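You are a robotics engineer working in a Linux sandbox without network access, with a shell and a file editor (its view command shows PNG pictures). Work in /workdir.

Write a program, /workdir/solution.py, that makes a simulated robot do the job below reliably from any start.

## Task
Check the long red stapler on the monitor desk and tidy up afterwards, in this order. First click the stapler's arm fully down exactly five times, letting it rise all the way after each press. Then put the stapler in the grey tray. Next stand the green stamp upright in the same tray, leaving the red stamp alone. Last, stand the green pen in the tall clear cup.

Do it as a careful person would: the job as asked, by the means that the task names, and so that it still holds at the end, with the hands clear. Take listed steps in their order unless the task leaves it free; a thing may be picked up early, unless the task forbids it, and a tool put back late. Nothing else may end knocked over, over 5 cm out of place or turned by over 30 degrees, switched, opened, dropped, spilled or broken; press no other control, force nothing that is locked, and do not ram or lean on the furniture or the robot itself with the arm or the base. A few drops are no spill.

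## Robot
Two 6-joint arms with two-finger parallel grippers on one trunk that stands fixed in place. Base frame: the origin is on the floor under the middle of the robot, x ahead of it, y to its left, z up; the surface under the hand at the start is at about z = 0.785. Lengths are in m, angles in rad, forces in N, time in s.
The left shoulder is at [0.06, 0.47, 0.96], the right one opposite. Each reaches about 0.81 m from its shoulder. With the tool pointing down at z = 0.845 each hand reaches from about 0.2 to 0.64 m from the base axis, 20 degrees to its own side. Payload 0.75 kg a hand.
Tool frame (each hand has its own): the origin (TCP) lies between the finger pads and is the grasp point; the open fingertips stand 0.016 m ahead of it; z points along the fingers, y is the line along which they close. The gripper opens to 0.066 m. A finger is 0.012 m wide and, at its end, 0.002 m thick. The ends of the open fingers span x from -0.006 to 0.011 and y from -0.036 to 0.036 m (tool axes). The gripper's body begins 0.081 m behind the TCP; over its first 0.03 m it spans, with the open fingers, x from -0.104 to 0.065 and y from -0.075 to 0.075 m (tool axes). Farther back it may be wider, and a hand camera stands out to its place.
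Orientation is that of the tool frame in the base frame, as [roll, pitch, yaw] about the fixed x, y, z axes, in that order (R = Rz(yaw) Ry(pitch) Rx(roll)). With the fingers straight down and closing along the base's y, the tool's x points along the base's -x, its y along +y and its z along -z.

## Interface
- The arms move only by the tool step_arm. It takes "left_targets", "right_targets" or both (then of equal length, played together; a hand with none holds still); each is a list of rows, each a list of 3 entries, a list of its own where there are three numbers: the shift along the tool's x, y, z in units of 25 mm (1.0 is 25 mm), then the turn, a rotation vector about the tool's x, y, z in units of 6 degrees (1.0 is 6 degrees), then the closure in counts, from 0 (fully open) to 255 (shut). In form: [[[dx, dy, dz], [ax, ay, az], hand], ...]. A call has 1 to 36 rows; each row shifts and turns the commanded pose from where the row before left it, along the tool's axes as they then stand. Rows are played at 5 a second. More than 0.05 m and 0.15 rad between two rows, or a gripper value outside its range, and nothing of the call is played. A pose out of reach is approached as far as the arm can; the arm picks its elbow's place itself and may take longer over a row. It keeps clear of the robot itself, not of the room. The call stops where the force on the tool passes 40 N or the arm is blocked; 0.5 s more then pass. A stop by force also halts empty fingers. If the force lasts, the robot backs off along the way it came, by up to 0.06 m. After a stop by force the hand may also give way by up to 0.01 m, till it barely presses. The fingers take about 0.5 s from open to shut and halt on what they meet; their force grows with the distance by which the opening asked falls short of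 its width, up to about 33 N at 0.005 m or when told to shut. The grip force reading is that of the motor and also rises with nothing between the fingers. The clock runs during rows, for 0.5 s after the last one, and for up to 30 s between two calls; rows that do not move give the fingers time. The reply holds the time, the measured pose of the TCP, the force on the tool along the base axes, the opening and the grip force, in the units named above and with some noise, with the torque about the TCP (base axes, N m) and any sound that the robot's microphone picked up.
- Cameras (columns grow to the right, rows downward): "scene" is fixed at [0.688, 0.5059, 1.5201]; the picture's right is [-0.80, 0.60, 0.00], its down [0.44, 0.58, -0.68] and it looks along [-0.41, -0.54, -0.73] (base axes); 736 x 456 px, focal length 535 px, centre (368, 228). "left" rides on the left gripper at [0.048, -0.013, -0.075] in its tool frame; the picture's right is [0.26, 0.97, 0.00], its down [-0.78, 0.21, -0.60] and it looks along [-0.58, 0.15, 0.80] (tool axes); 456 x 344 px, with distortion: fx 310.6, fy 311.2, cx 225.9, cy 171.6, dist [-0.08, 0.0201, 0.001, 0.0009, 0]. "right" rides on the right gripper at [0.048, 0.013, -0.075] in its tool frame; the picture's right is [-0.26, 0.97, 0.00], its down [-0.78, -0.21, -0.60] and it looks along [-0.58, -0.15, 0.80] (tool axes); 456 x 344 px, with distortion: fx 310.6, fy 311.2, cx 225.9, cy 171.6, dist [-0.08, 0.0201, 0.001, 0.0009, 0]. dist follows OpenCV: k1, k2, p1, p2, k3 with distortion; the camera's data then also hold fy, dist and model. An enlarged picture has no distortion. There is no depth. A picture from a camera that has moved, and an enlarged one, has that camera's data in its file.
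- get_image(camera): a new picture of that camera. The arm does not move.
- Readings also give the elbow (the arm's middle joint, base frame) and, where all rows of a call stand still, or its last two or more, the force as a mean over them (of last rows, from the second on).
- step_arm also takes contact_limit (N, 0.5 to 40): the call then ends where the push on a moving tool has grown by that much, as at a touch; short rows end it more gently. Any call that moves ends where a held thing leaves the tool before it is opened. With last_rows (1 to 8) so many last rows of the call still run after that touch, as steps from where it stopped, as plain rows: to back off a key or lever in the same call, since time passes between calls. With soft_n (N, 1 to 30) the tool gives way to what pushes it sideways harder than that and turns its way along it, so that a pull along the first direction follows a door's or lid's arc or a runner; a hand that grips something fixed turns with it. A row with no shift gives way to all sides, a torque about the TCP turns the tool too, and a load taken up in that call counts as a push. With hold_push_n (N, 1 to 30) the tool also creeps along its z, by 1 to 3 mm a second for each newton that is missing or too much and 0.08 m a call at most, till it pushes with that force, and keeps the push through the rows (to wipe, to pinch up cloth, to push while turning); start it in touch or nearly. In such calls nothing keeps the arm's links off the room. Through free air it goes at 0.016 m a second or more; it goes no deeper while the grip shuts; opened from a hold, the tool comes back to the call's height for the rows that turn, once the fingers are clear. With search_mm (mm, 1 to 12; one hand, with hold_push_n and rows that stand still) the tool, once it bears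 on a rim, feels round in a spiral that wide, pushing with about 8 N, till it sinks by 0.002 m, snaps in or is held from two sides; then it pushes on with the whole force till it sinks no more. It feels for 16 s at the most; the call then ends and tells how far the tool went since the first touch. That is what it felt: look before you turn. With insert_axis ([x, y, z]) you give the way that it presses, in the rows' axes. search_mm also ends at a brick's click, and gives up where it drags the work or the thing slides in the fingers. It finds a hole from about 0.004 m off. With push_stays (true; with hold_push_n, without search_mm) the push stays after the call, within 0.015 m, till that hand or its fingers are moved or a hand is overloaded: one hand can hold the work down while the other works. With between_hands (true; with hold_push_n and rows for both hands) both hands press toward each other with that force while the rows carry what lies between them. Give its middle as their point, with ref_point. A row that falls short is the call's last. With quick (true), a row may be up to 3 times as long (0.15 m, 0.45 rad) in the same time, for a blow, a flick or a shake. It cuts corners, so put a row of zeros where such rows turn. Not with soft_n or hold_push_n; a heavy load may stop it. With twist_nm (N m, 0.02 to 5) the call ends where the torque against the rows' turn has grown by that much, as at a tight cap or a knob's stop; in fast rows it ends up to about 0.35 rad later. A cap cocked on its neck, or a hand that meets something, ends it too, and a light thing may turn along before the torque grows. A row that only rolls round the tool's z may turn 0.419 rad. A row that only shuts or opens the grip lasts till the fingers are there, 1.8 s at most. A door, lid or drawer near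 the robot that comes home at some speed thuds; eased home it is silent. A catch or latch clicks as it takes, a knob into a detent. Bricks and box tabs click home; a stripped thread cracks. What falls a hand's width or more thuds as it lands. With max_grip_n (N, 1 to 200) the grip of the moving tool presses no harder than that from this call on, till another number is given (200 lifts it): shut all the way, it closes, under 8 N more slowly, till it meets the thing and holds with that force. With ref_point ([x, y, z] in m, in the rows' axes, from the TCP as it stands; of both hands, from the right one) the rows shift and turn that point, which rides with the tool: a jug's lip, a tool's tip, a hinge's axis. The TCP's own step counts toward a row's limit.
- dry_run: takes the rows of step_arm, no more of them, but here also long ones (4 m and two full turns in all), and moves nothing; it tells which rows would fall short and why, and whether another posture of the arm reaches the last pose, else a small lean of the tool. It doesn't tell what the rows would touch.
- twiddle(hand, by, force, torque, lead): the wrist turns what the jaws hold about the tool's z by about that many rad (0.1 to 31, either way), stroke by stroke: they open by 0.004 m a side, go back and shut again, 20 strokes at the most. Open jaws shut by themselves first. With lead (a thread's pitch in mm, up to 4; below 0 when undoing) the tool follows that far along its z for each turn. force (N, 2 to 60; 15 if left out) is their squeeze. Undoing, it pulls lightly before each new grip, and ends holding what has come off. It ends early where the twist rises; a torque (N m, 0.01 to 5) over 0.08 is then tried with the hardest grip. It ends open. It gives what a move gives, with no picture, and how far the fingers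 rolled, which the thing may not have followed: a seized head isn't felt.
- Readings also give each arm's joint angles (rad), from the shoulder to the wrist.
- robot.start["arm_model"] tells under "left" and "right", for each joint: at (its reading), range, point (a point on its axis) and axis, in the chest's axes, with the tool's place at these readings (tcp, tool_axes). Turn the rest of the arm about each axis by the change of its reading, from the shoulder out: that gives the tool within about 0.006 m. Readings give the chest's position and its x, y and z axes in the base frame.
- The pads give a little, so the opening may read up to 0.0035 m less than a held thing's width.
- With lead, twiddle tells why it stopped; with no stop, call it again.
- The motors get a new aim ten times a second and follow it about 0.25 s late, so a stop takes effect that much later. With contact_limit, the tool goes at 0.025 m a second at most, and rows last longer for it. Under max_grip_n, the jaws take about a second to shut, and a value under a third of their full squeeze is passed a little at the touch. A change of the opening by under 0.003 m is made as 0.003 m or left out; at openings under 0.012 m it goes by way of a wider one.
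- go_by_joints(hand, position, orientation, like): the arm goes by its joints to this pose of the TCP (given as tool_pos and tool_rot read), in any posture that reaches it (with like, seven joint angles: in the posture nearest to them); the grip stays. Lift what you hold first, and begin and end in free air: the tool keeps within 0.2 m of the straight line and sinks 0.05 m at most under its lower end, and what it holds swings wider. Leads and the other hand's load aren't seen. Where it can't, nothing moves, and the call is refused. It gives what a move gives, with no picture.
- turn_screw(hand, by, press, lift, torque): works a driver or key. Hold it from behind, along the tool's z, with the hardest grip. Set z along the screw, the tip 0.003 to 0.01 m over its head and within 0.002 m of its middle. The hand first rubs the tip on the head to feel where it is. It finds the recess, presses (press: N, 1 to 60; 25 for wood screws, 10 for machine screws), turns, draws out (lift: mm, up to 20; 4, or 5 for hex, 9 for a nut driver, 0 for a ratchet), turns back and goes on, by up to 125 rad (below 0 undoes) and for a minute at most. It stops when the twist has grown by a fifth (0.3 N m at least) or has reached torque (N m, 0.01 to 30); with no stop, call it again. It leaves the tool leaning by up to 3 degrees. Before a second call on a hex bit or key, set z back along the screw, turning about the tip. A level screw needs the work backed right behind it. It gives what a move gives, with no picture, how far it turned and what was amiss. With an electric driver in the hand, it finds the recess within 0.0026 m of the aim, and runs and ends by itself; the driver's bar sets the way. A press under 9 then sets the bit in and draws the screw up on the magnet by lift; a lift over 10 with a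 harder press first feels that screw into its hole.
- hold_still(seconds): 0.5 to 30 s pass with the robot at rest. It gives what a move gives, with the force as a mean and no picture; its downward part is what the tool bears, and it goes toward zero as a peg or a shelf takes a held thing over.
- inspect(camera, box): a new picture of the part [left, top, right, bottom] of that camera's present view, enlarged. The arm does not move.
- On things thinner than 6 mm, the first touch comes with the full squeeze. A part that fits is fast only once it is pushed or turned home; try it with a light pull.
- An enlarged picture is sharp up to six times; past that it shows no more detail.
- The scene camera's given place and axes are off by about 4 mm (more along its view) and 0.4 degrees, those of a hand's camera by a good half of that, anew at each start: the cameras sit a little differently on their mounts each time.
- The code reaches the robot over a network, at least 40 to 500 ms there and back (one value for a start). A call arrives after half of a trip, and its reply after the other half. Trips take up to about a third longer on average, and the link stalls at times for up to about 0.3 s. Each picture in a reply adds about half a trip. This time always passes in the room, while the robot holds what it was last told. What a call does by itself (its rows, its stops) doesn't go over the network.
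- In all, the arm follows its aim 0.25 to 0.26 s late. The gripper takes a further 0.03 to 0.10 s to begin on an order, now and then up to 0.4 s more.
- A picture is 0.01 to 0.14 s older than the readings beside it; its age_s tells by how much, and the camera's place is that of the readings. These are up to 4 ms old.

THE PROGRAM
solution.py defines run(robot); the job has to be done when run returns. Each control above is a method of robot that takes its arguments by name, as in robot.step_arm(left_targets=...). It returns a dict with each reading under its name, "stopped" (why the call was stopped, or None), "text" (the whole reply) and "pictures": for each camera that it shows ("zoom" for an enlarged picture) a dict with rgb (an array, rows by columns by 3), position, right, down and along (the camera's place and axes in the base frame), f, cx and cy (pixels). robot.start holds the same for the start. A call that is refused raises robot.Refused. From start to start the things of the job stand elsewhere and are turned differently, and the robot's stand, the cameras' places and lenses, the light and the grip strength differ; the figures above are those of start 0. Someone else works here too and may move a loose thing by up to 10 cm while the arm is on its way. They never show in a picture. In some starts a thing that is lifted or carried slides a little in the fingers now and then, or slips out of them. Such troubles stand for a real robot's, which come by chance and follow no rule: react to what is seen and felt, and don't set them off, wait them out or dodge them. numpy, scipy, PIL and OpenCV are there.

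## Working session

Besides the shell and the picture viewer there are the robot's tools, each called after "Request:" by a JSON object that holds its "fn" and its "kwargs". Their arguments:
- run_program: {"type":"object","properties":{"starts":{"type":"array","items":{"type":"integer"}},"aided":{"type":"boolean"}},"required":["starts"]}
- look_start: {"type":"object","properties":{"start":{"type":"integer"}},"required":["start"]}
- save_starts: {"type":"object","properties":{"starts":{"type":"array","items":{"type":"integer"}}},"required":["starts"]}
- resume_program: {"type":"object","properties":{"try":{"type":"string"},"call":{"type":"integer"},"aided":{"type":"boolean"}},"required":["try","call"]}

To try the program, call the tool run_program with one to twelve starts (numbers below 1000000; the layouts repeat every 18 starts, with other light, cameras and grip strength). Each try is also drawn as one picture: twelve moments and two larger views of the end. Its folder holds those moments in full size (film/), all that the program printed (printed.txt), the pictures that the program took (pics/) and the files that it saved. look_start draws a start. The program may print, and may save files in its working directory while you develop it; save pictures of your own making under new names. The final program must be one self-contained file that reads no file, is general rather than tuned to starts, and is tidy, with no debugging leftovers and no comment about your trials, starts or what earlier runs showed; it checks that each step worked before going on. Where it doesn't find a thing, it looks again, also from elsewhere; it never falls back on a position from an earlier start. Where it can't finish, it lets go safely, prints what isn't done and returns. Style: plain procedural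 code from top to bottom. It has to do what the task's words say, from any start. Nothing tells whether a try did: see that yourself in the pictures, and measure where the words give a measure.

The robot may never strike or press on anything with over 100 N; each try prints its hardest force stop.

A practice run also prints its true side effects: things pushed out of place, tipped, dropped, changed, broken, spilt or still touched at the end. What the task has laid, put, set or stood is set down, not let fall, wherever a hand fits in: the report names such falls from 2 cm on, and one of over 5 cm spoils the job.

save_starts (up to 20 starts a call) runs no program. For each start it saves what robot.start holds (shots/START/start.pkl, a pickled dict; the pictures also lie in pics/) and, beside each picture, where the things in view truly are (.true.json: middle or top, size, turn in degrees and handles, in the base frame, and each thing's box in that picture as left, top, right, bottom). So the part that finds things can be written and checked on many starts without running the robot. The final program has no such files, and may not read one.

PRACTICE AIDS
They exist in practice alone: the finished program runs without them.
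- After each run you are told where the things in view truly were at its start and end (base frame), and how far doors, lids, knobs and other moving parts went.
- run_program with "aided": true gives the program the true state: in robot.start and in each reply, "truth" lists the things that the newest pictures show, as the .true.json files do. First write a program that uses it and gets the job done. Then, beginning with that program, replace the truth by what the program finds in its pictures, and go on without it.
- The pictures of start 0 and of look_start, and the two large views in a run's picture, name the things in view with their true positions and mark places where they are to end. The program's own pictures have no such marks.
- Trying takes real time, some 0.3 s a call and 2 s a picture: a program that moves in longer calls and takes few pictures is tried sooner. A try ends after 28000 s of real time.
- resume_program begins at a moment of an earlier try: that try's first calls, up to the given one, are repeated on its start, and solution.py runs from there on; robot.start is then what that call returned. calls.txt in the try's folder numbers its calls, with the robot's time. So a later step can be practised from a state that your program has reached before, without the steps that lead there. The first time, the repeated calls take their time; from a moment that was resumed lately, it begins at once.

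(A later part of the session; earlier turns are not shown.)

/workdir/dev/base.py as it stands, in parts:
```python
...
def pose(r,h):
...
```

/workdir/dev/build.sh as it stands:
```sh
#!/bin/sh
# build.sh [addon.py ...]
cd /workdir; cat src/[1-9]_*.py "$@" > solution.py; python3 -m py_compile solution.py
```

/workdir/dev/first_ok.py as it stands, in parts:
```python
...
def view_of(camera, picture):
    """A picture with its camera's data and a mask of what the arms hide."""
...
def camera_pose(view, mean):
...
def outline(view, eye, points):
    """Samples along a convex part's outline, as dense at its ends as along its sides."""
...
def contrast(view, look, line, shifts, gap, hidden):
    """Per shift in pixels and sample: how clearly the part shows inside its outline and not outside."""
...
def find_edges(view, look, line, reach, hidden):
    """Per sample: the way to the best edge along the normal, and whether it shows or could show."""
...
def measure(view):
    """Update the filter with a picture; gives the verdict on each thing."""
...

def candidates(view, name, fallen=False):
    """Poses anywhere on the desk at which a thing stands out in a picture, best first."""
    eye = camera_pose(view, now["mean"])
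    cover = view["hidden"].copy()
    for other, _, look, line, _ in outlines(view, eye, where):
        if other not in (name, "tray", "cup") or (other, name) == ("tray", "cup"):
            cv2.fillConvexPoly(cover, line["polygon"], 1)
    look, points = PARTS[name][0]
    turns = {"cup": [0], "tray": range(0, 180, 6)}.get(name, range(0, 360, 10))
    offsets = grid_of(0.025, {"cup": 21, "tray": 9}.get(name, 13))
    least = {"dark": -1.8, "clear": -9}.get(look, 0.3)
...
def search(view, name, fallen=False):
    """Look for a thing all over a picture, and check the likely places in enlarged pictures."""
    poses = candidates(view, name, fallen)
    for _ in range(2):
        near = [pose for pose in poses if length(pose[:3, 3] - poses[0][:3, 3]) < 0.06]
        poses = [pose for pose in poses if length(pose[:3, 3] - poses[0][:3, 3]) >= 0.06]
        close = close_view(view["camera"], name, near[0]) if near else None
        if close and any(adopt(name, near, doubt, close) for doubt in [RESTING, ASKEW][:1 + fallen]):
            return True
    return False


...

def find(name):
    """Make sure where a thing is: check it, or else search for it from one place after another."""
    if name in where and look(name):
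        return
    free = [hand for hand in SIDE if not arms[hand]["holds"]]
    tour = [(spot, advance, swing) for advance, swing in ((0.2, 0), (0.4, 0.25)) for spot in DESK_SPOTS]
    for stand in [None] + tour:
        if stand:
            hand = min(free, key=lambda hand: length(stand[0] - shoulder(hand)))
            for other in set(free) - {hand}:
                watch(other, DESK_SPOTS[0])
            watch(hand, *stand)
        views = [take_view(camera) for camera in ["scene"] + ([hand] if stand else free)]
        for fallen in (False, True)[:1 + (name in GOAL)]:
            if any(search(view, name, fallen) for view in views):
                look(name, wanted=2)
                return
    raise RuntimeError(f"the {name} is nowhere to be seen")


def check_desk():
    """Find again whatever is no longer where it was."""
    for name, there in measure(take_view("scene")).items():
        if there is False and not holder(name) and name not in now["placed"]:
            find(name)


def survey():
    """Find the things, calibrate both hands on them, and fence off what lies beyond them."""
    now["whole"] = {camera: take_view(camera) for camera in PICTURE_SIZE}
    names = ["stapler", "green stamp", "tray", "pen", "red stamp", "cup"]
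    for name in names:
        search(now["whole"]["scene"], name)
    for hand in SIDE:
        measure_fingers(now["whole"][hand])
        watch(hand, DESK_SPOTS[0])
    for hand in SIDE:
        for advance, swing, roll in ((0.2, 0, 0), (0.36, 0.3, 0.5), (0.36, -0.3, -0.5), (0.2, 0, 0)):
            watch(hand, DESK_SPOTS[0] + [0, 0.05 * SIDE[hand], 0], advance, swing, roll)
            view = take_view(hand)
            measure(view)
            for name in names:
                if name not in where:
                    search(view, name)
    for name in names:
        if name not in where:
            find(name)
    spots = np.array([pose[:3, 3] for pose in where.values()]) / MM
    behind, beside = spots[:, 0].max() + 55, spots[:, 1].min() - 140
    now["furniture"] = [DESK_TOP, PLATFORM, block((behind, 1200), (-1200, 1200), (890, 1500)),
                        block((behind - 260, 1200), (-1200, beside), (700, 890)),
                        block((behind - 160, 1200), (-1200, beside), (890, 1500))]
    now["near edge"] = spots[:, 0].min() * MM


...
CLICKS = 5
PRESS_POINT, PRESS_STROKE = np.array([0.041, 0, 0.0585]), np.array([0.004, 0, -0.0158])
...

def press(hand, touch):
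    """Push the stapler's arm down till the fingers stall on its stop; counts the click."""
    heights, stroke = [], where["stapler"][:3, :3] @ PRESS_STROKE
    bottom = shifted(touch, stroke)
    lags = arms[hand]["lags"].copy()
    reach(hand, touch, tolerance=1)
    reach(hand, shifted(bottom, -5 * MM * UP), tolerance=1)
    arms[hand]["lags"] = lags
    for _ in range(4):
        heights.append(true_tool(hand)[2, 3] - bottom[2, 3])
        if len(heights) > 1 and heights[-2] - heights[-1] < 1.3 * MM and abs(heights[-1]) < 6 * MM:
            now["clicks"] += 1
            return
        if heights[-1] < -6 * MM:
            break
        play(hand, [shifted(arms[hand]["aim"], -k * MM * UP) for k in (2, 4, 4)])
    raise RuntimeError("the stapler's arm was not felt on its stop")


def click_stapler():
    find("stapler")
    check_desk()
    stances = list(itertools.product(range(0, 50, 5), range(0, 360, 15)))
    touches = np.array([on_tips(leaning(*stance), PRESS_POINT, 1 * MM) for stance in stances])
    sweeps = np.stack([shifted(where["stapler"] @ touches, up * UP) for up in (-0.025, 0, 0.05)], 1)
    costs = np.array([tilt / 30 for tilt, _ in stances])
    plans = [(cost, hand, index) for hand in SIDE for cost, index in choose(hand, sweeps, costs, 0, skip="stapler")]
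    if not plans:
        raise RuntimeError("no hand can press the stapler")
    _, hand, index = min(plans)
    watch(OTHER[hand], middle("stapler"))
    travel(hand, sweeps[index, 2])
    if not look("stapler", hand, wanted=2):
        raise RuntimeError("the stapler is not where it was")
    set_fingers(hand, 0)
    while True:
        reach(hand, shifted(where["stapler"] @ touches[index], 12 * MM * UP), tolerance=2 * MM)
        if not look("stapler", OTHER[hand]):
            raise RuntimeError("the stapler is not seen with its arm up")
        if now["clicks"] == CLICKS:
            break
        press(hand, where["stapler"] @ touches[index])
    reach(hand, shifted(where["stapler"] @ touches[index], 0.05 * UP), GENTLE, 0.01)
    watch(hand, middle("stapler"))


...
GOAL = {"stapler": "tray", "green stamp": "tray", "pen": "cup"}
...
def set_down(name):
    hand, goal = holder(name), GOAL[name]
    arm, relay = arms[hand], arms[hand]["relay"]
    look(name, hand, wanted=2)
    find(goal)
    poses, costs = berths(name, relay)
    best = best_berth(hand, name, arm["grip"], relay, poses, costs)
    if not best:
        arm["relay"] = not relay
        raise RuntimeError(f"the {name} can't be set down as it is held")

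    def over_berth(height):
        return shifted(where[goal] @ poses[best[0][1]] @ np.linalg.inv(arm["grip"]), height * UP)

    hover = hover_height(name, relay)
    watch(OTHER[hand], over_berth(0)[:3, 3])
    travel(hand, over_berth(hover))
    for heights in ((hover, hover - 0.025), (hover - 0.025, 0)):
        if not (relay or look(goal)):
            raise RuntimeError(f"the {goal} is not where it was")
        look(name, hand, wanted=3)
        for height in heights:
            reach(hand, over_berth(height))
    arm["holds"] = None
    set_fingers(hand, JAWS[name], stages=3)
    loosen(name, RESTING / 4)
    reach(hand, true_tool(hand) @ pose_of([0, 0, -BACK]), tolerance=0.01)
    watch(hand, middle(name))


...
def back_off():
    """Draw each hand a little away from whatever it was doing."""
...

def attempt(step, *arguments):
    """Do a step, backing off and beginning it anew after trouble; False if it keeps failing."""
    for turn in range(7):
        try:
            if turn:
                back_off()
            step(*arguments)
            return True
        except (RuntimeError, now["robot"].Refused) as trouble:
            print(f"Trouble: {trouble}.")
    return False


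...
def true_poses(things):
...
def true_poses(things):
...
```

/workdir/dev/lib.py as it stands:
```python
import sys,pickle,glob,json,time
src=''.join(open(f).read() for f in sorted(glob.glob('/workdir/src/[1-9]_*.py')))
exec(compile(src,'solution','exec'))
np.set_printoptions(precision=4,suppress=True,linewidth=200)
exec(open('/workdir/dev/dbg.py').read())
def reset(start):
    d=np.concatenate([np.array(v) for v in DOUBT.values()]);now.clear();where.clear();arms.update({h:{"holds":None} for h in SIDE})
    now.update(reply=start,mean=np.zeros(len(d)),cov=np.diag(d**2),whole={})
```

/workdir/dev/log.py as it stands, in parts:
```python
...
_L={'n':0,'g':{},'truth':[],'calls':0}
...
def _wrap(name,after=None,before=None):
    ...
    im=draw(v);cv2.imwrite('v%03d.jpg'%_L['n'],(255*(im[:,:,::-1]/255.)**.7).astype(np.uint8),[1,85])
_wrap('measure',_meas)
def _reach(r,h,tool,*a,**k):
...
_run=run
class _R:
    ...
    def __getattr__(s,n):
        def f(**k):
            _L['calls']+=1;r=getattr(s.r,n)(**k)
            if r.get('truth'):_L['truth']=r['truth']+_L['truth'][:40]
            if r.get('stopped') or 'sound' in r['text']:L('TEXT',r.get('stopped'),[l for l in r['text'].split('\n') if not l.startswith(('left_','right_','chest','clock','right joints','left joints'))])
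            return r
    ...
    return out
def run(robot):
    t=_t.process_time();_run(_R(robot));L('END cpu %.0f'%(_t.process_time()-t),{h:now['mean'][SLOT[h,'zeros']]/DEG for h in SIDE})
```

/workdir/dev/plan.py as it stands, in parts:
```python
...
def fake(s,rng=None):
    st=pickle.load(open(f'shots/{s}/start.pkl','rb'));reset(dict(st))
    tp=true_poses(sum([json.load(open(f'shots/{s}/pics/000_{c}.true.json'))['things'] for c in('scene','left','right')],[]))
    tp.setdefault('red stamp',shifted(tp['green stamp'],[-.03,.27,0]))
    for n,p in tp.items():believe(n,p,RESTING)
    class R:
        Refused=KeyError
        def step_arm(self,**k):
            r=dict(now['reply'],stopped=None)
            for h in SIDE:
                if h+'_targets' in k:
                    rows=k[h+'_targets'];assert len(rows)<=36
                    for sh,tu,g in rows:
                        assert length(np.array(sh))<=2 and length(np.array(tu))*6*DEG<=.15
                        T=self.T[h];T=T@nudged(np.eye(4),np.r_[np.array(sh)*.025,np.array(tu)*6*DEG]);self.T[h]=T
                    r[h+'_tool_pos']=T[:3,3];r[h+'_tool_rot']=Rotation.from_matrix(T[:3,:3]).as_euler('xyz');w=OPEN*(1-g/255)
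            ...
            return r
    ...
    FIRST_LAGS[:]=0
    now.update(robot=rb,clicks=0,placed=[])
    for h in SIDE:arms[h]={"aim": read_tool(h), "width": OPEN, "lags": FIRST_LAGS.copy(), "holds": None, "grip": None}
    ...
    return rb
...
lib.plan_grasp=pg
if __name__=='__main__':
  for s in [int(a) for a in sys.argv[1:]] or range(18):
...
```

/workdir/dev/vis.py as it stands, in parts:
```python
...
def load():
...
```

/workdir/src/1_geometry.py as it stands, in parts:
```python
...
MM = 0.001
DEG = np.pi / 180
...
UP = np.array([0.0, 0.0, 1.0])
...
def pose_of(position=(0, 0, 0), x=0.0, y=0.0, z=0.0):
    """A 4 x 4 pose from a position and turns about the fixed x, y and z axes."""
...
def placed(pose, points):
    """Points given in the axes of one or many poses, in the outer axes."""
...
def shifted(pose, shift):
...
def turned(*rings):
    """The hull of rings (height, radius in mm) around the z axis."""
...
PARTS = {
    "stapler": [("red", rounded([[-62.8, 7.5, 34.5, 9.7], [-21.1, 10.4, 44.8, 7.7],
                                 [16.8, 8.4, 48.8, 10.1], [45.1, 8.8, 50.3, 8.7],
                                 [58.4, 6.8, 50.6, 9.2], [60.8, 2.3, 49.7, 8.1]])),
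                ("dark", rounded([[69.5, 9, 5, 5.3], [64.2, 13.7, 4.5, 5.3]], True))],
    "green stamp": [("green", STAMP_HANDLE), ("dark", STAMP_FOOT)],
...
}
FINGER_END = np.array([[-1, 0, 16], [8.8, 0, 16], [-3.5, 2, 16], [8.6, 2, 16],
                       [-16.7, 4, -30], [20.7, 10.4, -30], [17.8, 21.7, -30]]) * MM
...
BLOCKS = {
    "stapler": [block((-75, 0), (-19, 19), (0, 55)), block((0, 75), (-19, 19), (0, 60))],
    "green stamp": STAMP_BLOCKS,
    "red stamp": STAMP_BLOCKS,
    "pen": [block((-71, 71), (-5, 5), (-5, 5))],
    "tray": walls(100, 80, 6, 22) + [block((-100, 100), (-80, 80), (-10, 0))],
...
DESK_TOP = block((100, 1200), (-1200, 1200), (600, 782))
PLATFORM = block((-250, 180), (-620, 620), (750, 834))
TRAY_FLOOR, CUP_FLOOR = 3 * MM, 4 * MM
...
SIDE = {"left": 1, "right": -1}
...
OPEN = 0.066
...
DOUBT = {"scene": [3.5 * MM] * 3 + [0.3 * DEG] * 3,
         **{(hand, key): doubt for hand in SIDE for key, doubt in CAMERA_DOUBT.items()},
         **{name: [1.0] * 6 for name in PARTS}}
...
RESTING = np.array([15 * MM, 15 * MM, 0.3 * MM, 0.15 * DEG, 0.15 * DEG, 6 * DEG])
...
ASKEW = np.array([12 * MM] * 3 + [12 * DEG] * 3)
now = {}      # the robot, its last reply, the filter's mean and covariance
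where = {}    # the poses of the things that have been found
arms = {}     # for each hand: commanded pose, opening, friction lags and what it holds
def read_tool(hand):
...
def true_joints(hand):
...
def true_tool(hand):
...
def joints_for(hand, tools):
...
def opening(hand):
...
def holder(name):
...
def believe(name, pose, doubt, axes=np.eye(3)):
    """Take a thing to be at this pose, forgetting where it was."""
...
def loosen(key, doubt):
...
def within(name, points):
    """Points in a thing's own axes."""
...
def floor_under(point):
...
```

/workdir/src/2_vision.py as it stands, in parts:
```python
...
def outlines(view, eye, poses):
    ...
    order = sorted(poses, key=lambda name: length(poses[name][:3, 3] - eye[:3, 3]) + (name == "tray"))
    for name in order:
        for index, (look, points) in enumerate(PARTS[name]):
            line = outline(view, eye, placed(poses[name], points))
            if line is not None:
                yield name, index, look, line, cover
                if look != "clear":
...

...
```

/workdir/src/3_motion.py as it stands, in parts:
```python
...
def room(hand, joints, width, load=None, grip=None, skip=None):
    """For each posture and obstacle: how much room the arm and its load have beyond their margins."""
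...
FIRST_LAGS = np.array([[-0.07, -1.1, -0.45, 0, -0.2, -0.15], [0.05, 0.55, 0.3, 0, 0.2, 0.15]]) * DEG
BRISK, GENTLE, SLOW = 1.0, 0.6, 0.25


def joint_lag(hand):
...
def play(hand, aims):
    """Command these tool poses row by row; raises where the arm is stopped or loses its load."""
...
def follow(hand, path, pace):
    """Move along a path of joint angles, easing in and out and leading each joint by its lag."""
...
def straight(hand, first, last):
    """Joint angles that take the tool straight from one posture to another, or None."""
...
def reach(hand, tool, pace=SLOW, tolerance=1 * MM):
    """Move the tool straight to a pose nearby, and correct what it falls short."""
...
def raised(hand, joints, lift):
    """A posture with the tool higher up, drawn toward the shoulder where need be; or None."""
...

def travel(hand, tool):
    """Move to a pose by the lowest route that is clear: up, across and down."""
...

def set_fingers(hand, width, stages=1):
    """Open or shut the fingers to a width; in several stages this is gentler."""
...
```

```bash
cd /workdir; cat > dev/t16.py <<'E'
from lib import *
CF=None
tiles=[]
for s in [0,1,5,8,14]:
    st,out=pickle.load(open(f'runs/005_start{s}/data.pkl','rb'));reset(st)
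    tp=true_poses(st['truth']+sum([o[3] for o in out],[]))
    for n,p in tp.items():believe(n,p,RESTING*[.3,.3,1,1,1,.3])
    for i in [0,1,2,4,5,3]:
        v=view_of('scene',out[i][1]);v['hidden'][:]=0;measure(v)
    eye=camera_pose(v,now['mean'])
    line=outline(v,eye,placed(where['pen'],PARTS['pen'][0][1]));tol=max(1.3,1.2*MM*line['scale'])
    miss,shows,vis=find_edges(v,'green',line,round(2*tol),v['hidden']);so=contrast(v,'green',line,np.zeros((1,2)),tol+.7,v['hidden'])[0]
    u=within('pen',line['spots'])[:,0]*1e3;o=np.argsort(u)
    print(s,'tol %.1f'%tol,' '.join('%.0f:%s'%(u[k],('S' if not shows[k] else '')+('C%.1f'%so[k] if so[k]<=.25 else '')+('M%.0f'%miss[k] if abs(miss[k])>=tol else '')) for k in o if not(shows[k] and so[k]>.25 and abs(miss[k])<tol)))
    c=line['pixels'].mean(0).astype(int);g=cv2.cvtColor(np.clip(v['maps']['green']*200,0,255).astype(np.uint8),8)
    x0,y0=np.maximum(c-[150,110],0);tiles.append(np.vstack([cv2.resize(a[y0:y0+220,x0:x0+300],(300,220)) for a in (v['rgb'],g)]))
cv2.imwrite('/tmp/a.png',np.hstack(tiles)[:,:,::-1])
E
python3 dev/t16.py
```

```text
0 tol 3.4 -62:M-4 -61:M4 -11:C0.0 19:S 19:C0.2M-6 19:M-3
1 tol 3.3 -55:C0.0M-6 -52:C0.0M-6 -48:C-0.0M-7 -44:C-0.0M-7 -40:C-0.0M-7 -37:C0.0M-7 -33:C0.1M-7 -29:C0.0M-7 -26:C0.1M-7 -22:C0.1M-7 -13:SC0.1M-3 19:M-5 19:M-5 19:M-5 19:M-3
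5 tol 3.2 -62:M-4 -62:C0.1M-5 -62:M-4 -62:M-4 -62:C0.1M-5 -62:M-5 -62:C0.2M-5 -62:M-4 -62:M-5 -61:M-4 -55:C-0.2M-5 -51:C-0.2M-6 -46:C-0.2M-6 -42:C-0.2M-6 -38:C-0.2M4 -34:SC-0.2M4 -29:SC-0.1M4 -25:SC-0.1M3 -21:SC-0.1 19:S
8 tol 3.2 -13:S 19:SC0.1M-5 19:S 19:SC0.2 19:SC0.0M-5 19:S 19:SC0.0M-4 19:SM-4 19:S
14 tol 3.1 19:S 19:S 19:SC0.0M-5 19:SC0.0M-5 19:SC0.0M-6 19:SC0.2 19:S 19:SC0.0M-5 19:SC0.1M-4 19:S 19:SC0.0 19:S 19:SC0.0 19:SC0.0
```

View /tmp/a.png

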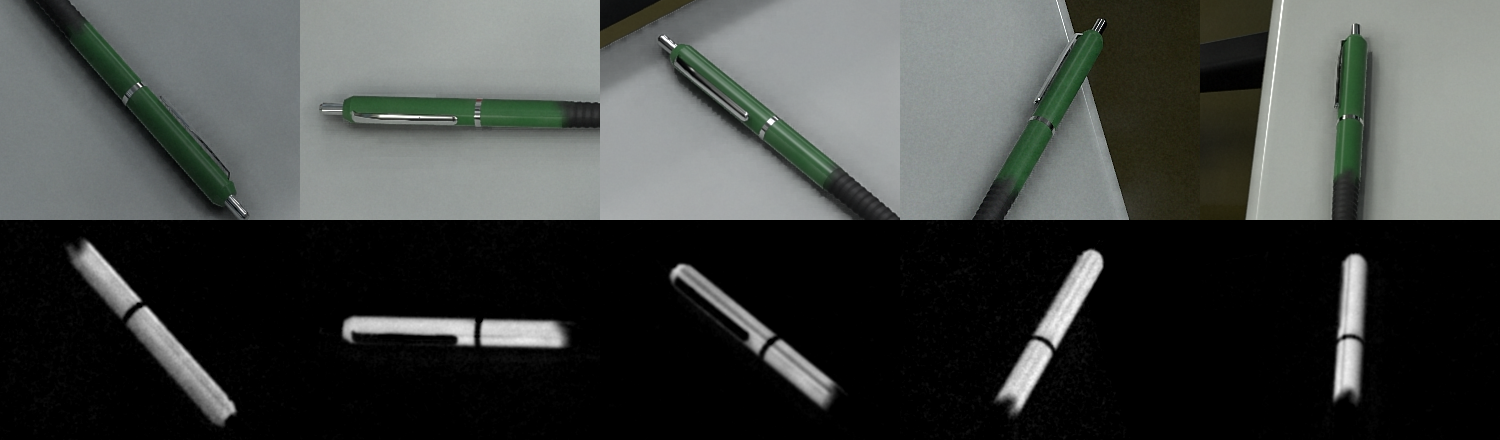

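```bash
cd /workdir; cat > dev/ed.py <<'E'
G,V,M,J=['/workdir/src/'+x for x in('1_geometry.py','2_vision.py','3_motion.py','4_job.py')]
def sub(f,a,b):
    s=open(f).read();assert s.count(a)==1,(f,s.count(a),a);open(f,'w').write(s.replace(a,b))
E
python3 - <<'E'
import sys;sys.path.append('dev')
from ed import *
sub(G,'''FINGER_END = np''','''PEN_SEAM = turned((14, 6), (23, 6))[:, ::-1]    # where the green fades into the dark grip
FINGER_END = np''')
sub(V,'''    for name in order:
        for index''','''    for name in order:
        seam = outline(view, eye, placed(poses[name], PEN_SEAM)) if name == "pen" else None
        if seam:
            cv2.fillConvexPoly(cover, seam["polygon"], 1)
        for index''')
E
python3 dev/t13.py 2>&1 | grep -o "pen[: ][^;]* " | cut -c1-42 | sed 's/red.*//' | tr '\n' ';' | cut -c1-2500; echo
cat > dev/p3.py <<'E'
import plan
from lib import *
import lib
_t=travel
def tr(hand,tool):
    try:_t(hand,tool)
    except RuntimeError:
        arm=arms[hand];first,last=true_joints(hand),joints_for(hand,tool);body={"width": opening(hand), "load": arm["holds"], "grip": arm["grip"]}
        print('\nfirst',first,true_tool(hand)[:3,3],'\nlast',last,tool[:3,3],arm['holds'],{n:where[n][:3,3] for n in where})
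        names=[n for n in where if n!=arm['holds'] for _ in BLOCKS[n]]+['oth']*12+['desk','plat','behind','mach','barrel','self']
        for up in (0,.05,.09,.14,.2):
            for dn in (0,.05,.14):
                a,b=raised(hand,first,up),raised(hand,last,dn)
                if a is None or b is None:print(up,dn,'none',a is None,b is None);continue
                r=room(hand,np.linspace(a,b,40),**body);print(up,dn,straight(hand,a,b) is None,[(names[k],int(r[:,k].argmin()),round(r[:,k].min()*1e3)) for k in range(r.shape[1]) if r[:,k].min()<.015])
        raise
lib.travel=tr
sys.argv=sys.argv[:2];exec(open('dev/plan.py').read().split("if __name__=='__main__':")[1].replace('\n  ','\n'),plan.__dict__)
E
python3 dev/p3.py 1 2>&1 | tail -22
```

```text
pen True {'seen': 0.75, 'met': 0.85, 'scor;pen:+86/45 ;pen:+91/73 ;pen:?100/6 ;pen:?100/9 ;pen:+82/77 ;pen:?91/17 ;pen:+100/70 ;pen:+100/64 ;pen:+100/64 ;pen 2.0 0.6 -0.3|0', ';pen True {'seen': 0.81, 'met': 0.79, 'scor;pen:?100/17 ;pen:?100/16 ;pen:+100/72 ;pen 6.7 -1.8 -0.3|1', 'cup 6.3 -0.9 ;pen True {'seen': 0.73, 'met': 0.79, 'scor;pen:?88/27 ;pen:?92/19 ;pen:?100/9 ;pen:+95/30 ;pen 1.2 0.2 0.0|-1', ';pen True {'seen': 0.72, 'met': 0.98, 'scor;pen:+100/55 ;pen:?100/19 ;pen:+80/69 ;pen 1.5 3.4 -0.1|-0', ';pen False {'seen': 0.75, 'met': 0.04, 'sco;pen True {'seen': 0.69, 'met': 1.0, 'score;pen:+80/72 ;pen:+78/72 ;pen:+100/44 ;pen 2.1 -1.3 -0.2|0', ';

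1 press l tilt 0 [1.2 0.  1.2 0.2] | apler l tilt 10 turn 180 RELAY [ 1.3 -0.2  1.1  1.3] 1s | apler r tilt 0 turn 180  [ 1.  -0.   1.3  1.5] 1s | stamp l tilt 40 turn 90  [ 0.8  0.7  0.9 -1.2] 2s | pen l tilt -10 turn -0  [1.9 0.2 0.9 1.1] 2s | 
first [-1.0375  0.3781  1.8913  0.2057  0.9381  1.1215] [0.284  0.1553 0.8272] 
last [-0.9987  0.5064  1.6512  1.1926  1.8    -2.2375] [0.4122 0.2569 0.9927] pen {'stapler': array([ 0.3866, -0.1463,  0.788 ]), 'green stamp': array([ 0.294 , -0.1613,  0.788 ]), 'red stamp': array([0.53 , 0.3  , 0.785]), 'pen': array([0.308, 0.183, 0.815]), 'tray': array([ 0.359, -0.178,  0.785]), 'cup': array([0.419, 0.267, 0.785])}
0 0 True [('cup', 37, 0), ('cup', 37, 2), ('self', 39, 14)]
0 0.05 True [('self', 39, 10)]
0 0.14 True [('self', 39, 6)]
0.05 0 True [('cup', 37, 3), ('cup', 37, 4), ('self', 38, 14)]
0.05 0.05 True [('self', 39, 10)]
0.05 0.14 True [('self', 39, 6)]
0.09 0 True [('cup', 37, 6), ('cup', 37, 6), ('self', 38, 14)]
0.09 0.05 True [('self', 39, 10)]
0.09 0.14 True [('self', 39, 6)]
0.14 0 True [('cup', 37, 8), ('cup', 37, 9), ('self', 38, 14)]
0.14 0.05 True [('self', 39, 10)]
0.14 0.14 True [('self', 37, 6)]
0.2 0 True [('cup', 37, 12), ('cup', 37, 12), ('self', 38, 13)]
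0.2 0.05 True [('self', 39, 10)]
0.2 0.14 True [('self', 33, 5)]
!!! the left arm has no clear way 84 762 20s
```

```bash
cd /workdir; python3 - <<'E'
import sys;sys.path.append('dev')
from ed import *
s=open(M).read();a=s.index('def travel');b=s.index('def set_fingers')
s=s[:a]+'''def route(hand, first, last, margin):
    """The lowest clear way between two postures, as paths up, across and down; or None."""
    body = {"width": opening(hand), "load": arms[hand]["holds"], "grip": arms[hand]["grip"]}
    needed = np.minimum(room(hand, np.array([first, last]), **body).min(0) - 2 * MM, margin)

    def leg(a, b, by_joints=False):
        if a is None or b is None:
            return None
        path = np.linspace(a, b, int(np.abs(b - a).max() / 0.03) + 2) if by_joints else straight(hand, a, b)
        return path if path is not None and (room(hand, path, **body) >= needed).all() else None

    ups = {lift: leg(first, raised(hand, first, lift)) for lift in LIFTS}
    downs = {lift: leg(raised(hand, last, lift), last) for lift in LIFTS}
    ways = [(up + down + 0.06 * by_joints, up, down, by_joints) for up in LIFTS for down in LIFTS
            for by_joints in (False, True) if ups[up] is not None and downs[down] is not None]
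    for _, up, down, by_joints in sorted(ways):
        across = leg(ups[up][-1], downs[down][0], by_joints)
        if across is not None:
            return [ups[up]] * (up > 0) + [across] + [downs[down]] * (down > 0)
    return None


def travel(hand, tool):
    """Move the tool to a pose, around whatever is in the way."""
    first, last = true_joints(hand), joints_for(hand, tool)
    if np.abs(last - first).max() < 0.02:
        return
    paths = route(hand, first, last, 15 * MM) or route(hand, first, last, 2 * MM)
    if not paths:
        raise RuntimeError(f"the {hand} arm has no clear way")
    for path in paths:
        follow(hand, path, GENTLE if arms[hand]["holds"] else BRISK)


'''+s[b:]
open(M,'w').write(s)
sub(M,'BRISK, GENTLE, SLOW = 1.0, 0.6, 0.25\n','BRISK, GENTLE, SLOW = 1.0, 0.6, 0.25\nLIFTS = (0, 0.025, 0.05, 0.09, 0.14, 0.2)\n')

# search: pen in cup
sub(V,'''def candidates(view, name, fallen=False):
    """Poses anywhere on the desk at which a thing stands out in a picture, best first."""
''','''def poses_in_cup():
    """How the pen can stand in the cup, leaning on its rim."""
    foot = where["cup"] @ pose_of([0, 0, CUP_FLOOR])
    return [foot @ pose_of(y=11 * DEG, z=turn * DEG) @ pose_of([0, 0, 0.071], y=end * DEG)
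            for end in (90, -90) for turn in range(0, 360, 90)]


def candidates(view, name, fallen=False):
    """Poses anywhere on the desk at which a thing stands out in a picture, best first."""
''')
sub(V,'''    poses = candidates(view, name, fallen)
''','''    poses = poses_in_cup() if fallen and name == "pen" and "cup" in where else candidates(view, name, fallen)
''')

sub(J,'''def find(name):''','''def find(name, needed=True):''')
sub(J,'''    raise RuntimeError(f"the {name} is nowhere to be seen")''','''    if needed:
        raise RuntimeError(f"the {name} is nowhere to be seen")''')
sub(J,'''        if there is False and not holder(name) and name not in now["placed"]:
            find(name)''','''        if there is False and not holder(name):
            find(name, needed=False)''')
sub(J,'''        if name not in where:
            find(name)
    spots''','''        if name not in where:
            find(name, needed=name != "red stamp")
    spots''')
s=open(J).read();a=s.index('def press');b=s.index('def click_stapler')
s=s[:a]+'''def push_to_stop(hand, bottom):
    """Push down till the fingers sink no farther, which has to be at about this pose."""
    lags, heights = arms[hand]["lags"].copy(), []
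    reach(hand, shifted(bottom, -5 * MM * UP), tolerance=1)
    arms[hand]["lags"] = lags
    for _ in range(4):
        heights.append(true_tool(hand)[2, 3] - bottom[2, 3])
        if len(heights) > 1 and heights[-2] - heights[-1] < 1.3 * MM and abs(heights[-1]) < 6 * MM:
            return
        if heights[-1] < -6 * MM:
            break
        play(hand, [shifted(arms[hand]["aim"], -k * MM * UP) for k in (2, 4, 4)])
    raise RuntimeError("the stapler's arm was not felt on its stop")


def press(hand, touch):
    """Press the stapler's arm once and count the click, also where the force ends the push down there."""
    bottom = shifted(touch, where["stapler"][:3, :3] @ PRESS_STROKE)
    reach(hand, touch, tolerance=1)
    try:
        push_to_stop(hand, bottom)
    except RuntimeError:
        now["clicks"] += abs(true_tool(hand)[2, 3] - bottom[2, 3]) < 3 * MM
        raise
    now["clicks"] += 1


'''+s[b:]
open(J,'w').write(s)
sub(J,'''    find("stapler")
    check_desk()
''','''    find("stapler")
    if now["clicks"] == CLICKS:
        return
    check_desk()
''')
sub(J,'''    loosen(name, RESTING / 4)
''','''    loosen(name, ASKEW / 2 if name == "pen" and not relay else RESTING / 4)
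''')
sub(J,'''def attempt(step''','''def let_go(hand):
    """Set down what a hand holds, on a free place or else right below, and stand back."""
    arm = arms[hand]
    arm["relay"] = True
    if arm["holds"] and not attempt(set_down, arm["holds"]) and arm["holds"]:
        corners = placed(where[arm["holds"]], np.concatenate(BLOCKS[arm["holds"]]))
        drop = corners[:, 2].min() - floor_under(corners.mean(0))
        arm["holds"] = None
        reach(hand, shifted(true_tool(hand), -drop * UP), tolerance=3 * MM)
    back_off()


def attempt(step''')
s=open(J).read();a=s.index('def run(')
s=s[:a]+'''def run(robot):
    doubt = np.concatenate(list(DOUBT.values()))
    where.clear()
    now.update(robot=robot, reply=robot.start, mean=np.zeros(len(doubt)), cov=np.diag(doubt ** 2),
               clicks=0, furniture=[DESK_TOP, PLATFORM])
    for hand in SIDE:
        arms[hand] = {"aim": read_tool(hand), "width": OPEN, "lags": FIRST_LAGS.copy(),
                      "holds": None, "grip": None}
    steps = [("find the things", survey), ("click the stapler five times", click_stapler)]
    steps += [(f"put the {name} in the {goal}", tidy, name) for name, goal in GOAL.items()]
    steps += [(f"see that the {name} has stayed", tidy, name) for name in GOAL]
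    while steps and attempt(*steps[0][1:]):
        steps.pop(0)
    if steps:
        for hand in SIDE:
            attempt(let_go, hand)
    print("Not done: " + "; ".join(step[0] for step in steps) + "." if steps else "All done.")
'''
open(J,'w').write(s)
# logger: snapshots
sub('dev/log.py',"_wrap('measure',_meas)","""_S=[]
def _snap(v):
    _S.append(dict(n=_L['n']+1,pic=v.get('pic'),view={k:x for k,x in v.items() if k not in('rgb','maps','hidden')},hidden=cv2.imencode('.png',v['hidden'])[1],where={k:x.copy() for k,x in where.items()},mean=now['mean'].copy(),cov=now['cov'].copy(),arms={h:dict(a) for h,a in arms.items()},reply={k:x for k,x in now['reply'].items() if k not in('pictures','truth','text','arm_model')},env={k:now.get(k) for k in('furniture','near edge','clicks')}))
_wrap('measure',_meas,_snap)
def _tv(r,*a,**k):
    if r:r['pic']=_L.get('pics')
_wrap('take_view',_tv)""")
sub('dev/log.py',"            if r.get('truth')","            if n=='inspect':_L['pics']=_L.get('pics',0)+1\n            if r.get('truth')")
sub('dev/log.py',"t=_t.process_time();_run(_R(robot));","t=_t.process_time()\n    try:_run(_R(robot))\n    finally:\n        import pickle;pickle.dump(_S,open('snaps.pkl','wb'))\n    ")
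E
sed -i 's/,placed=\[\]//' dev/plan.py; (python3 dev/plan.py 1 2>&1 | tail -2); dev/build.sh dev/dbg.py dev/log.py
```

```text
1 press l tilt 0 [1.2 0.  1.2 0.2] | apler l tilt 10 turn 180 RELAY [ 1.3 -0.2  1.1  1.3] 1s | apler r tilt 0 turn 180  [ 1.  -0.   1.3  1.5] 1s | stamp l tilt 40 turn 90  [ 0.8  0.7  0.9 -1.2] 2s | pen l tilt -10 turn -0  [1.9 0.2 0.9 1.1] 2s | 98 934 21s
```

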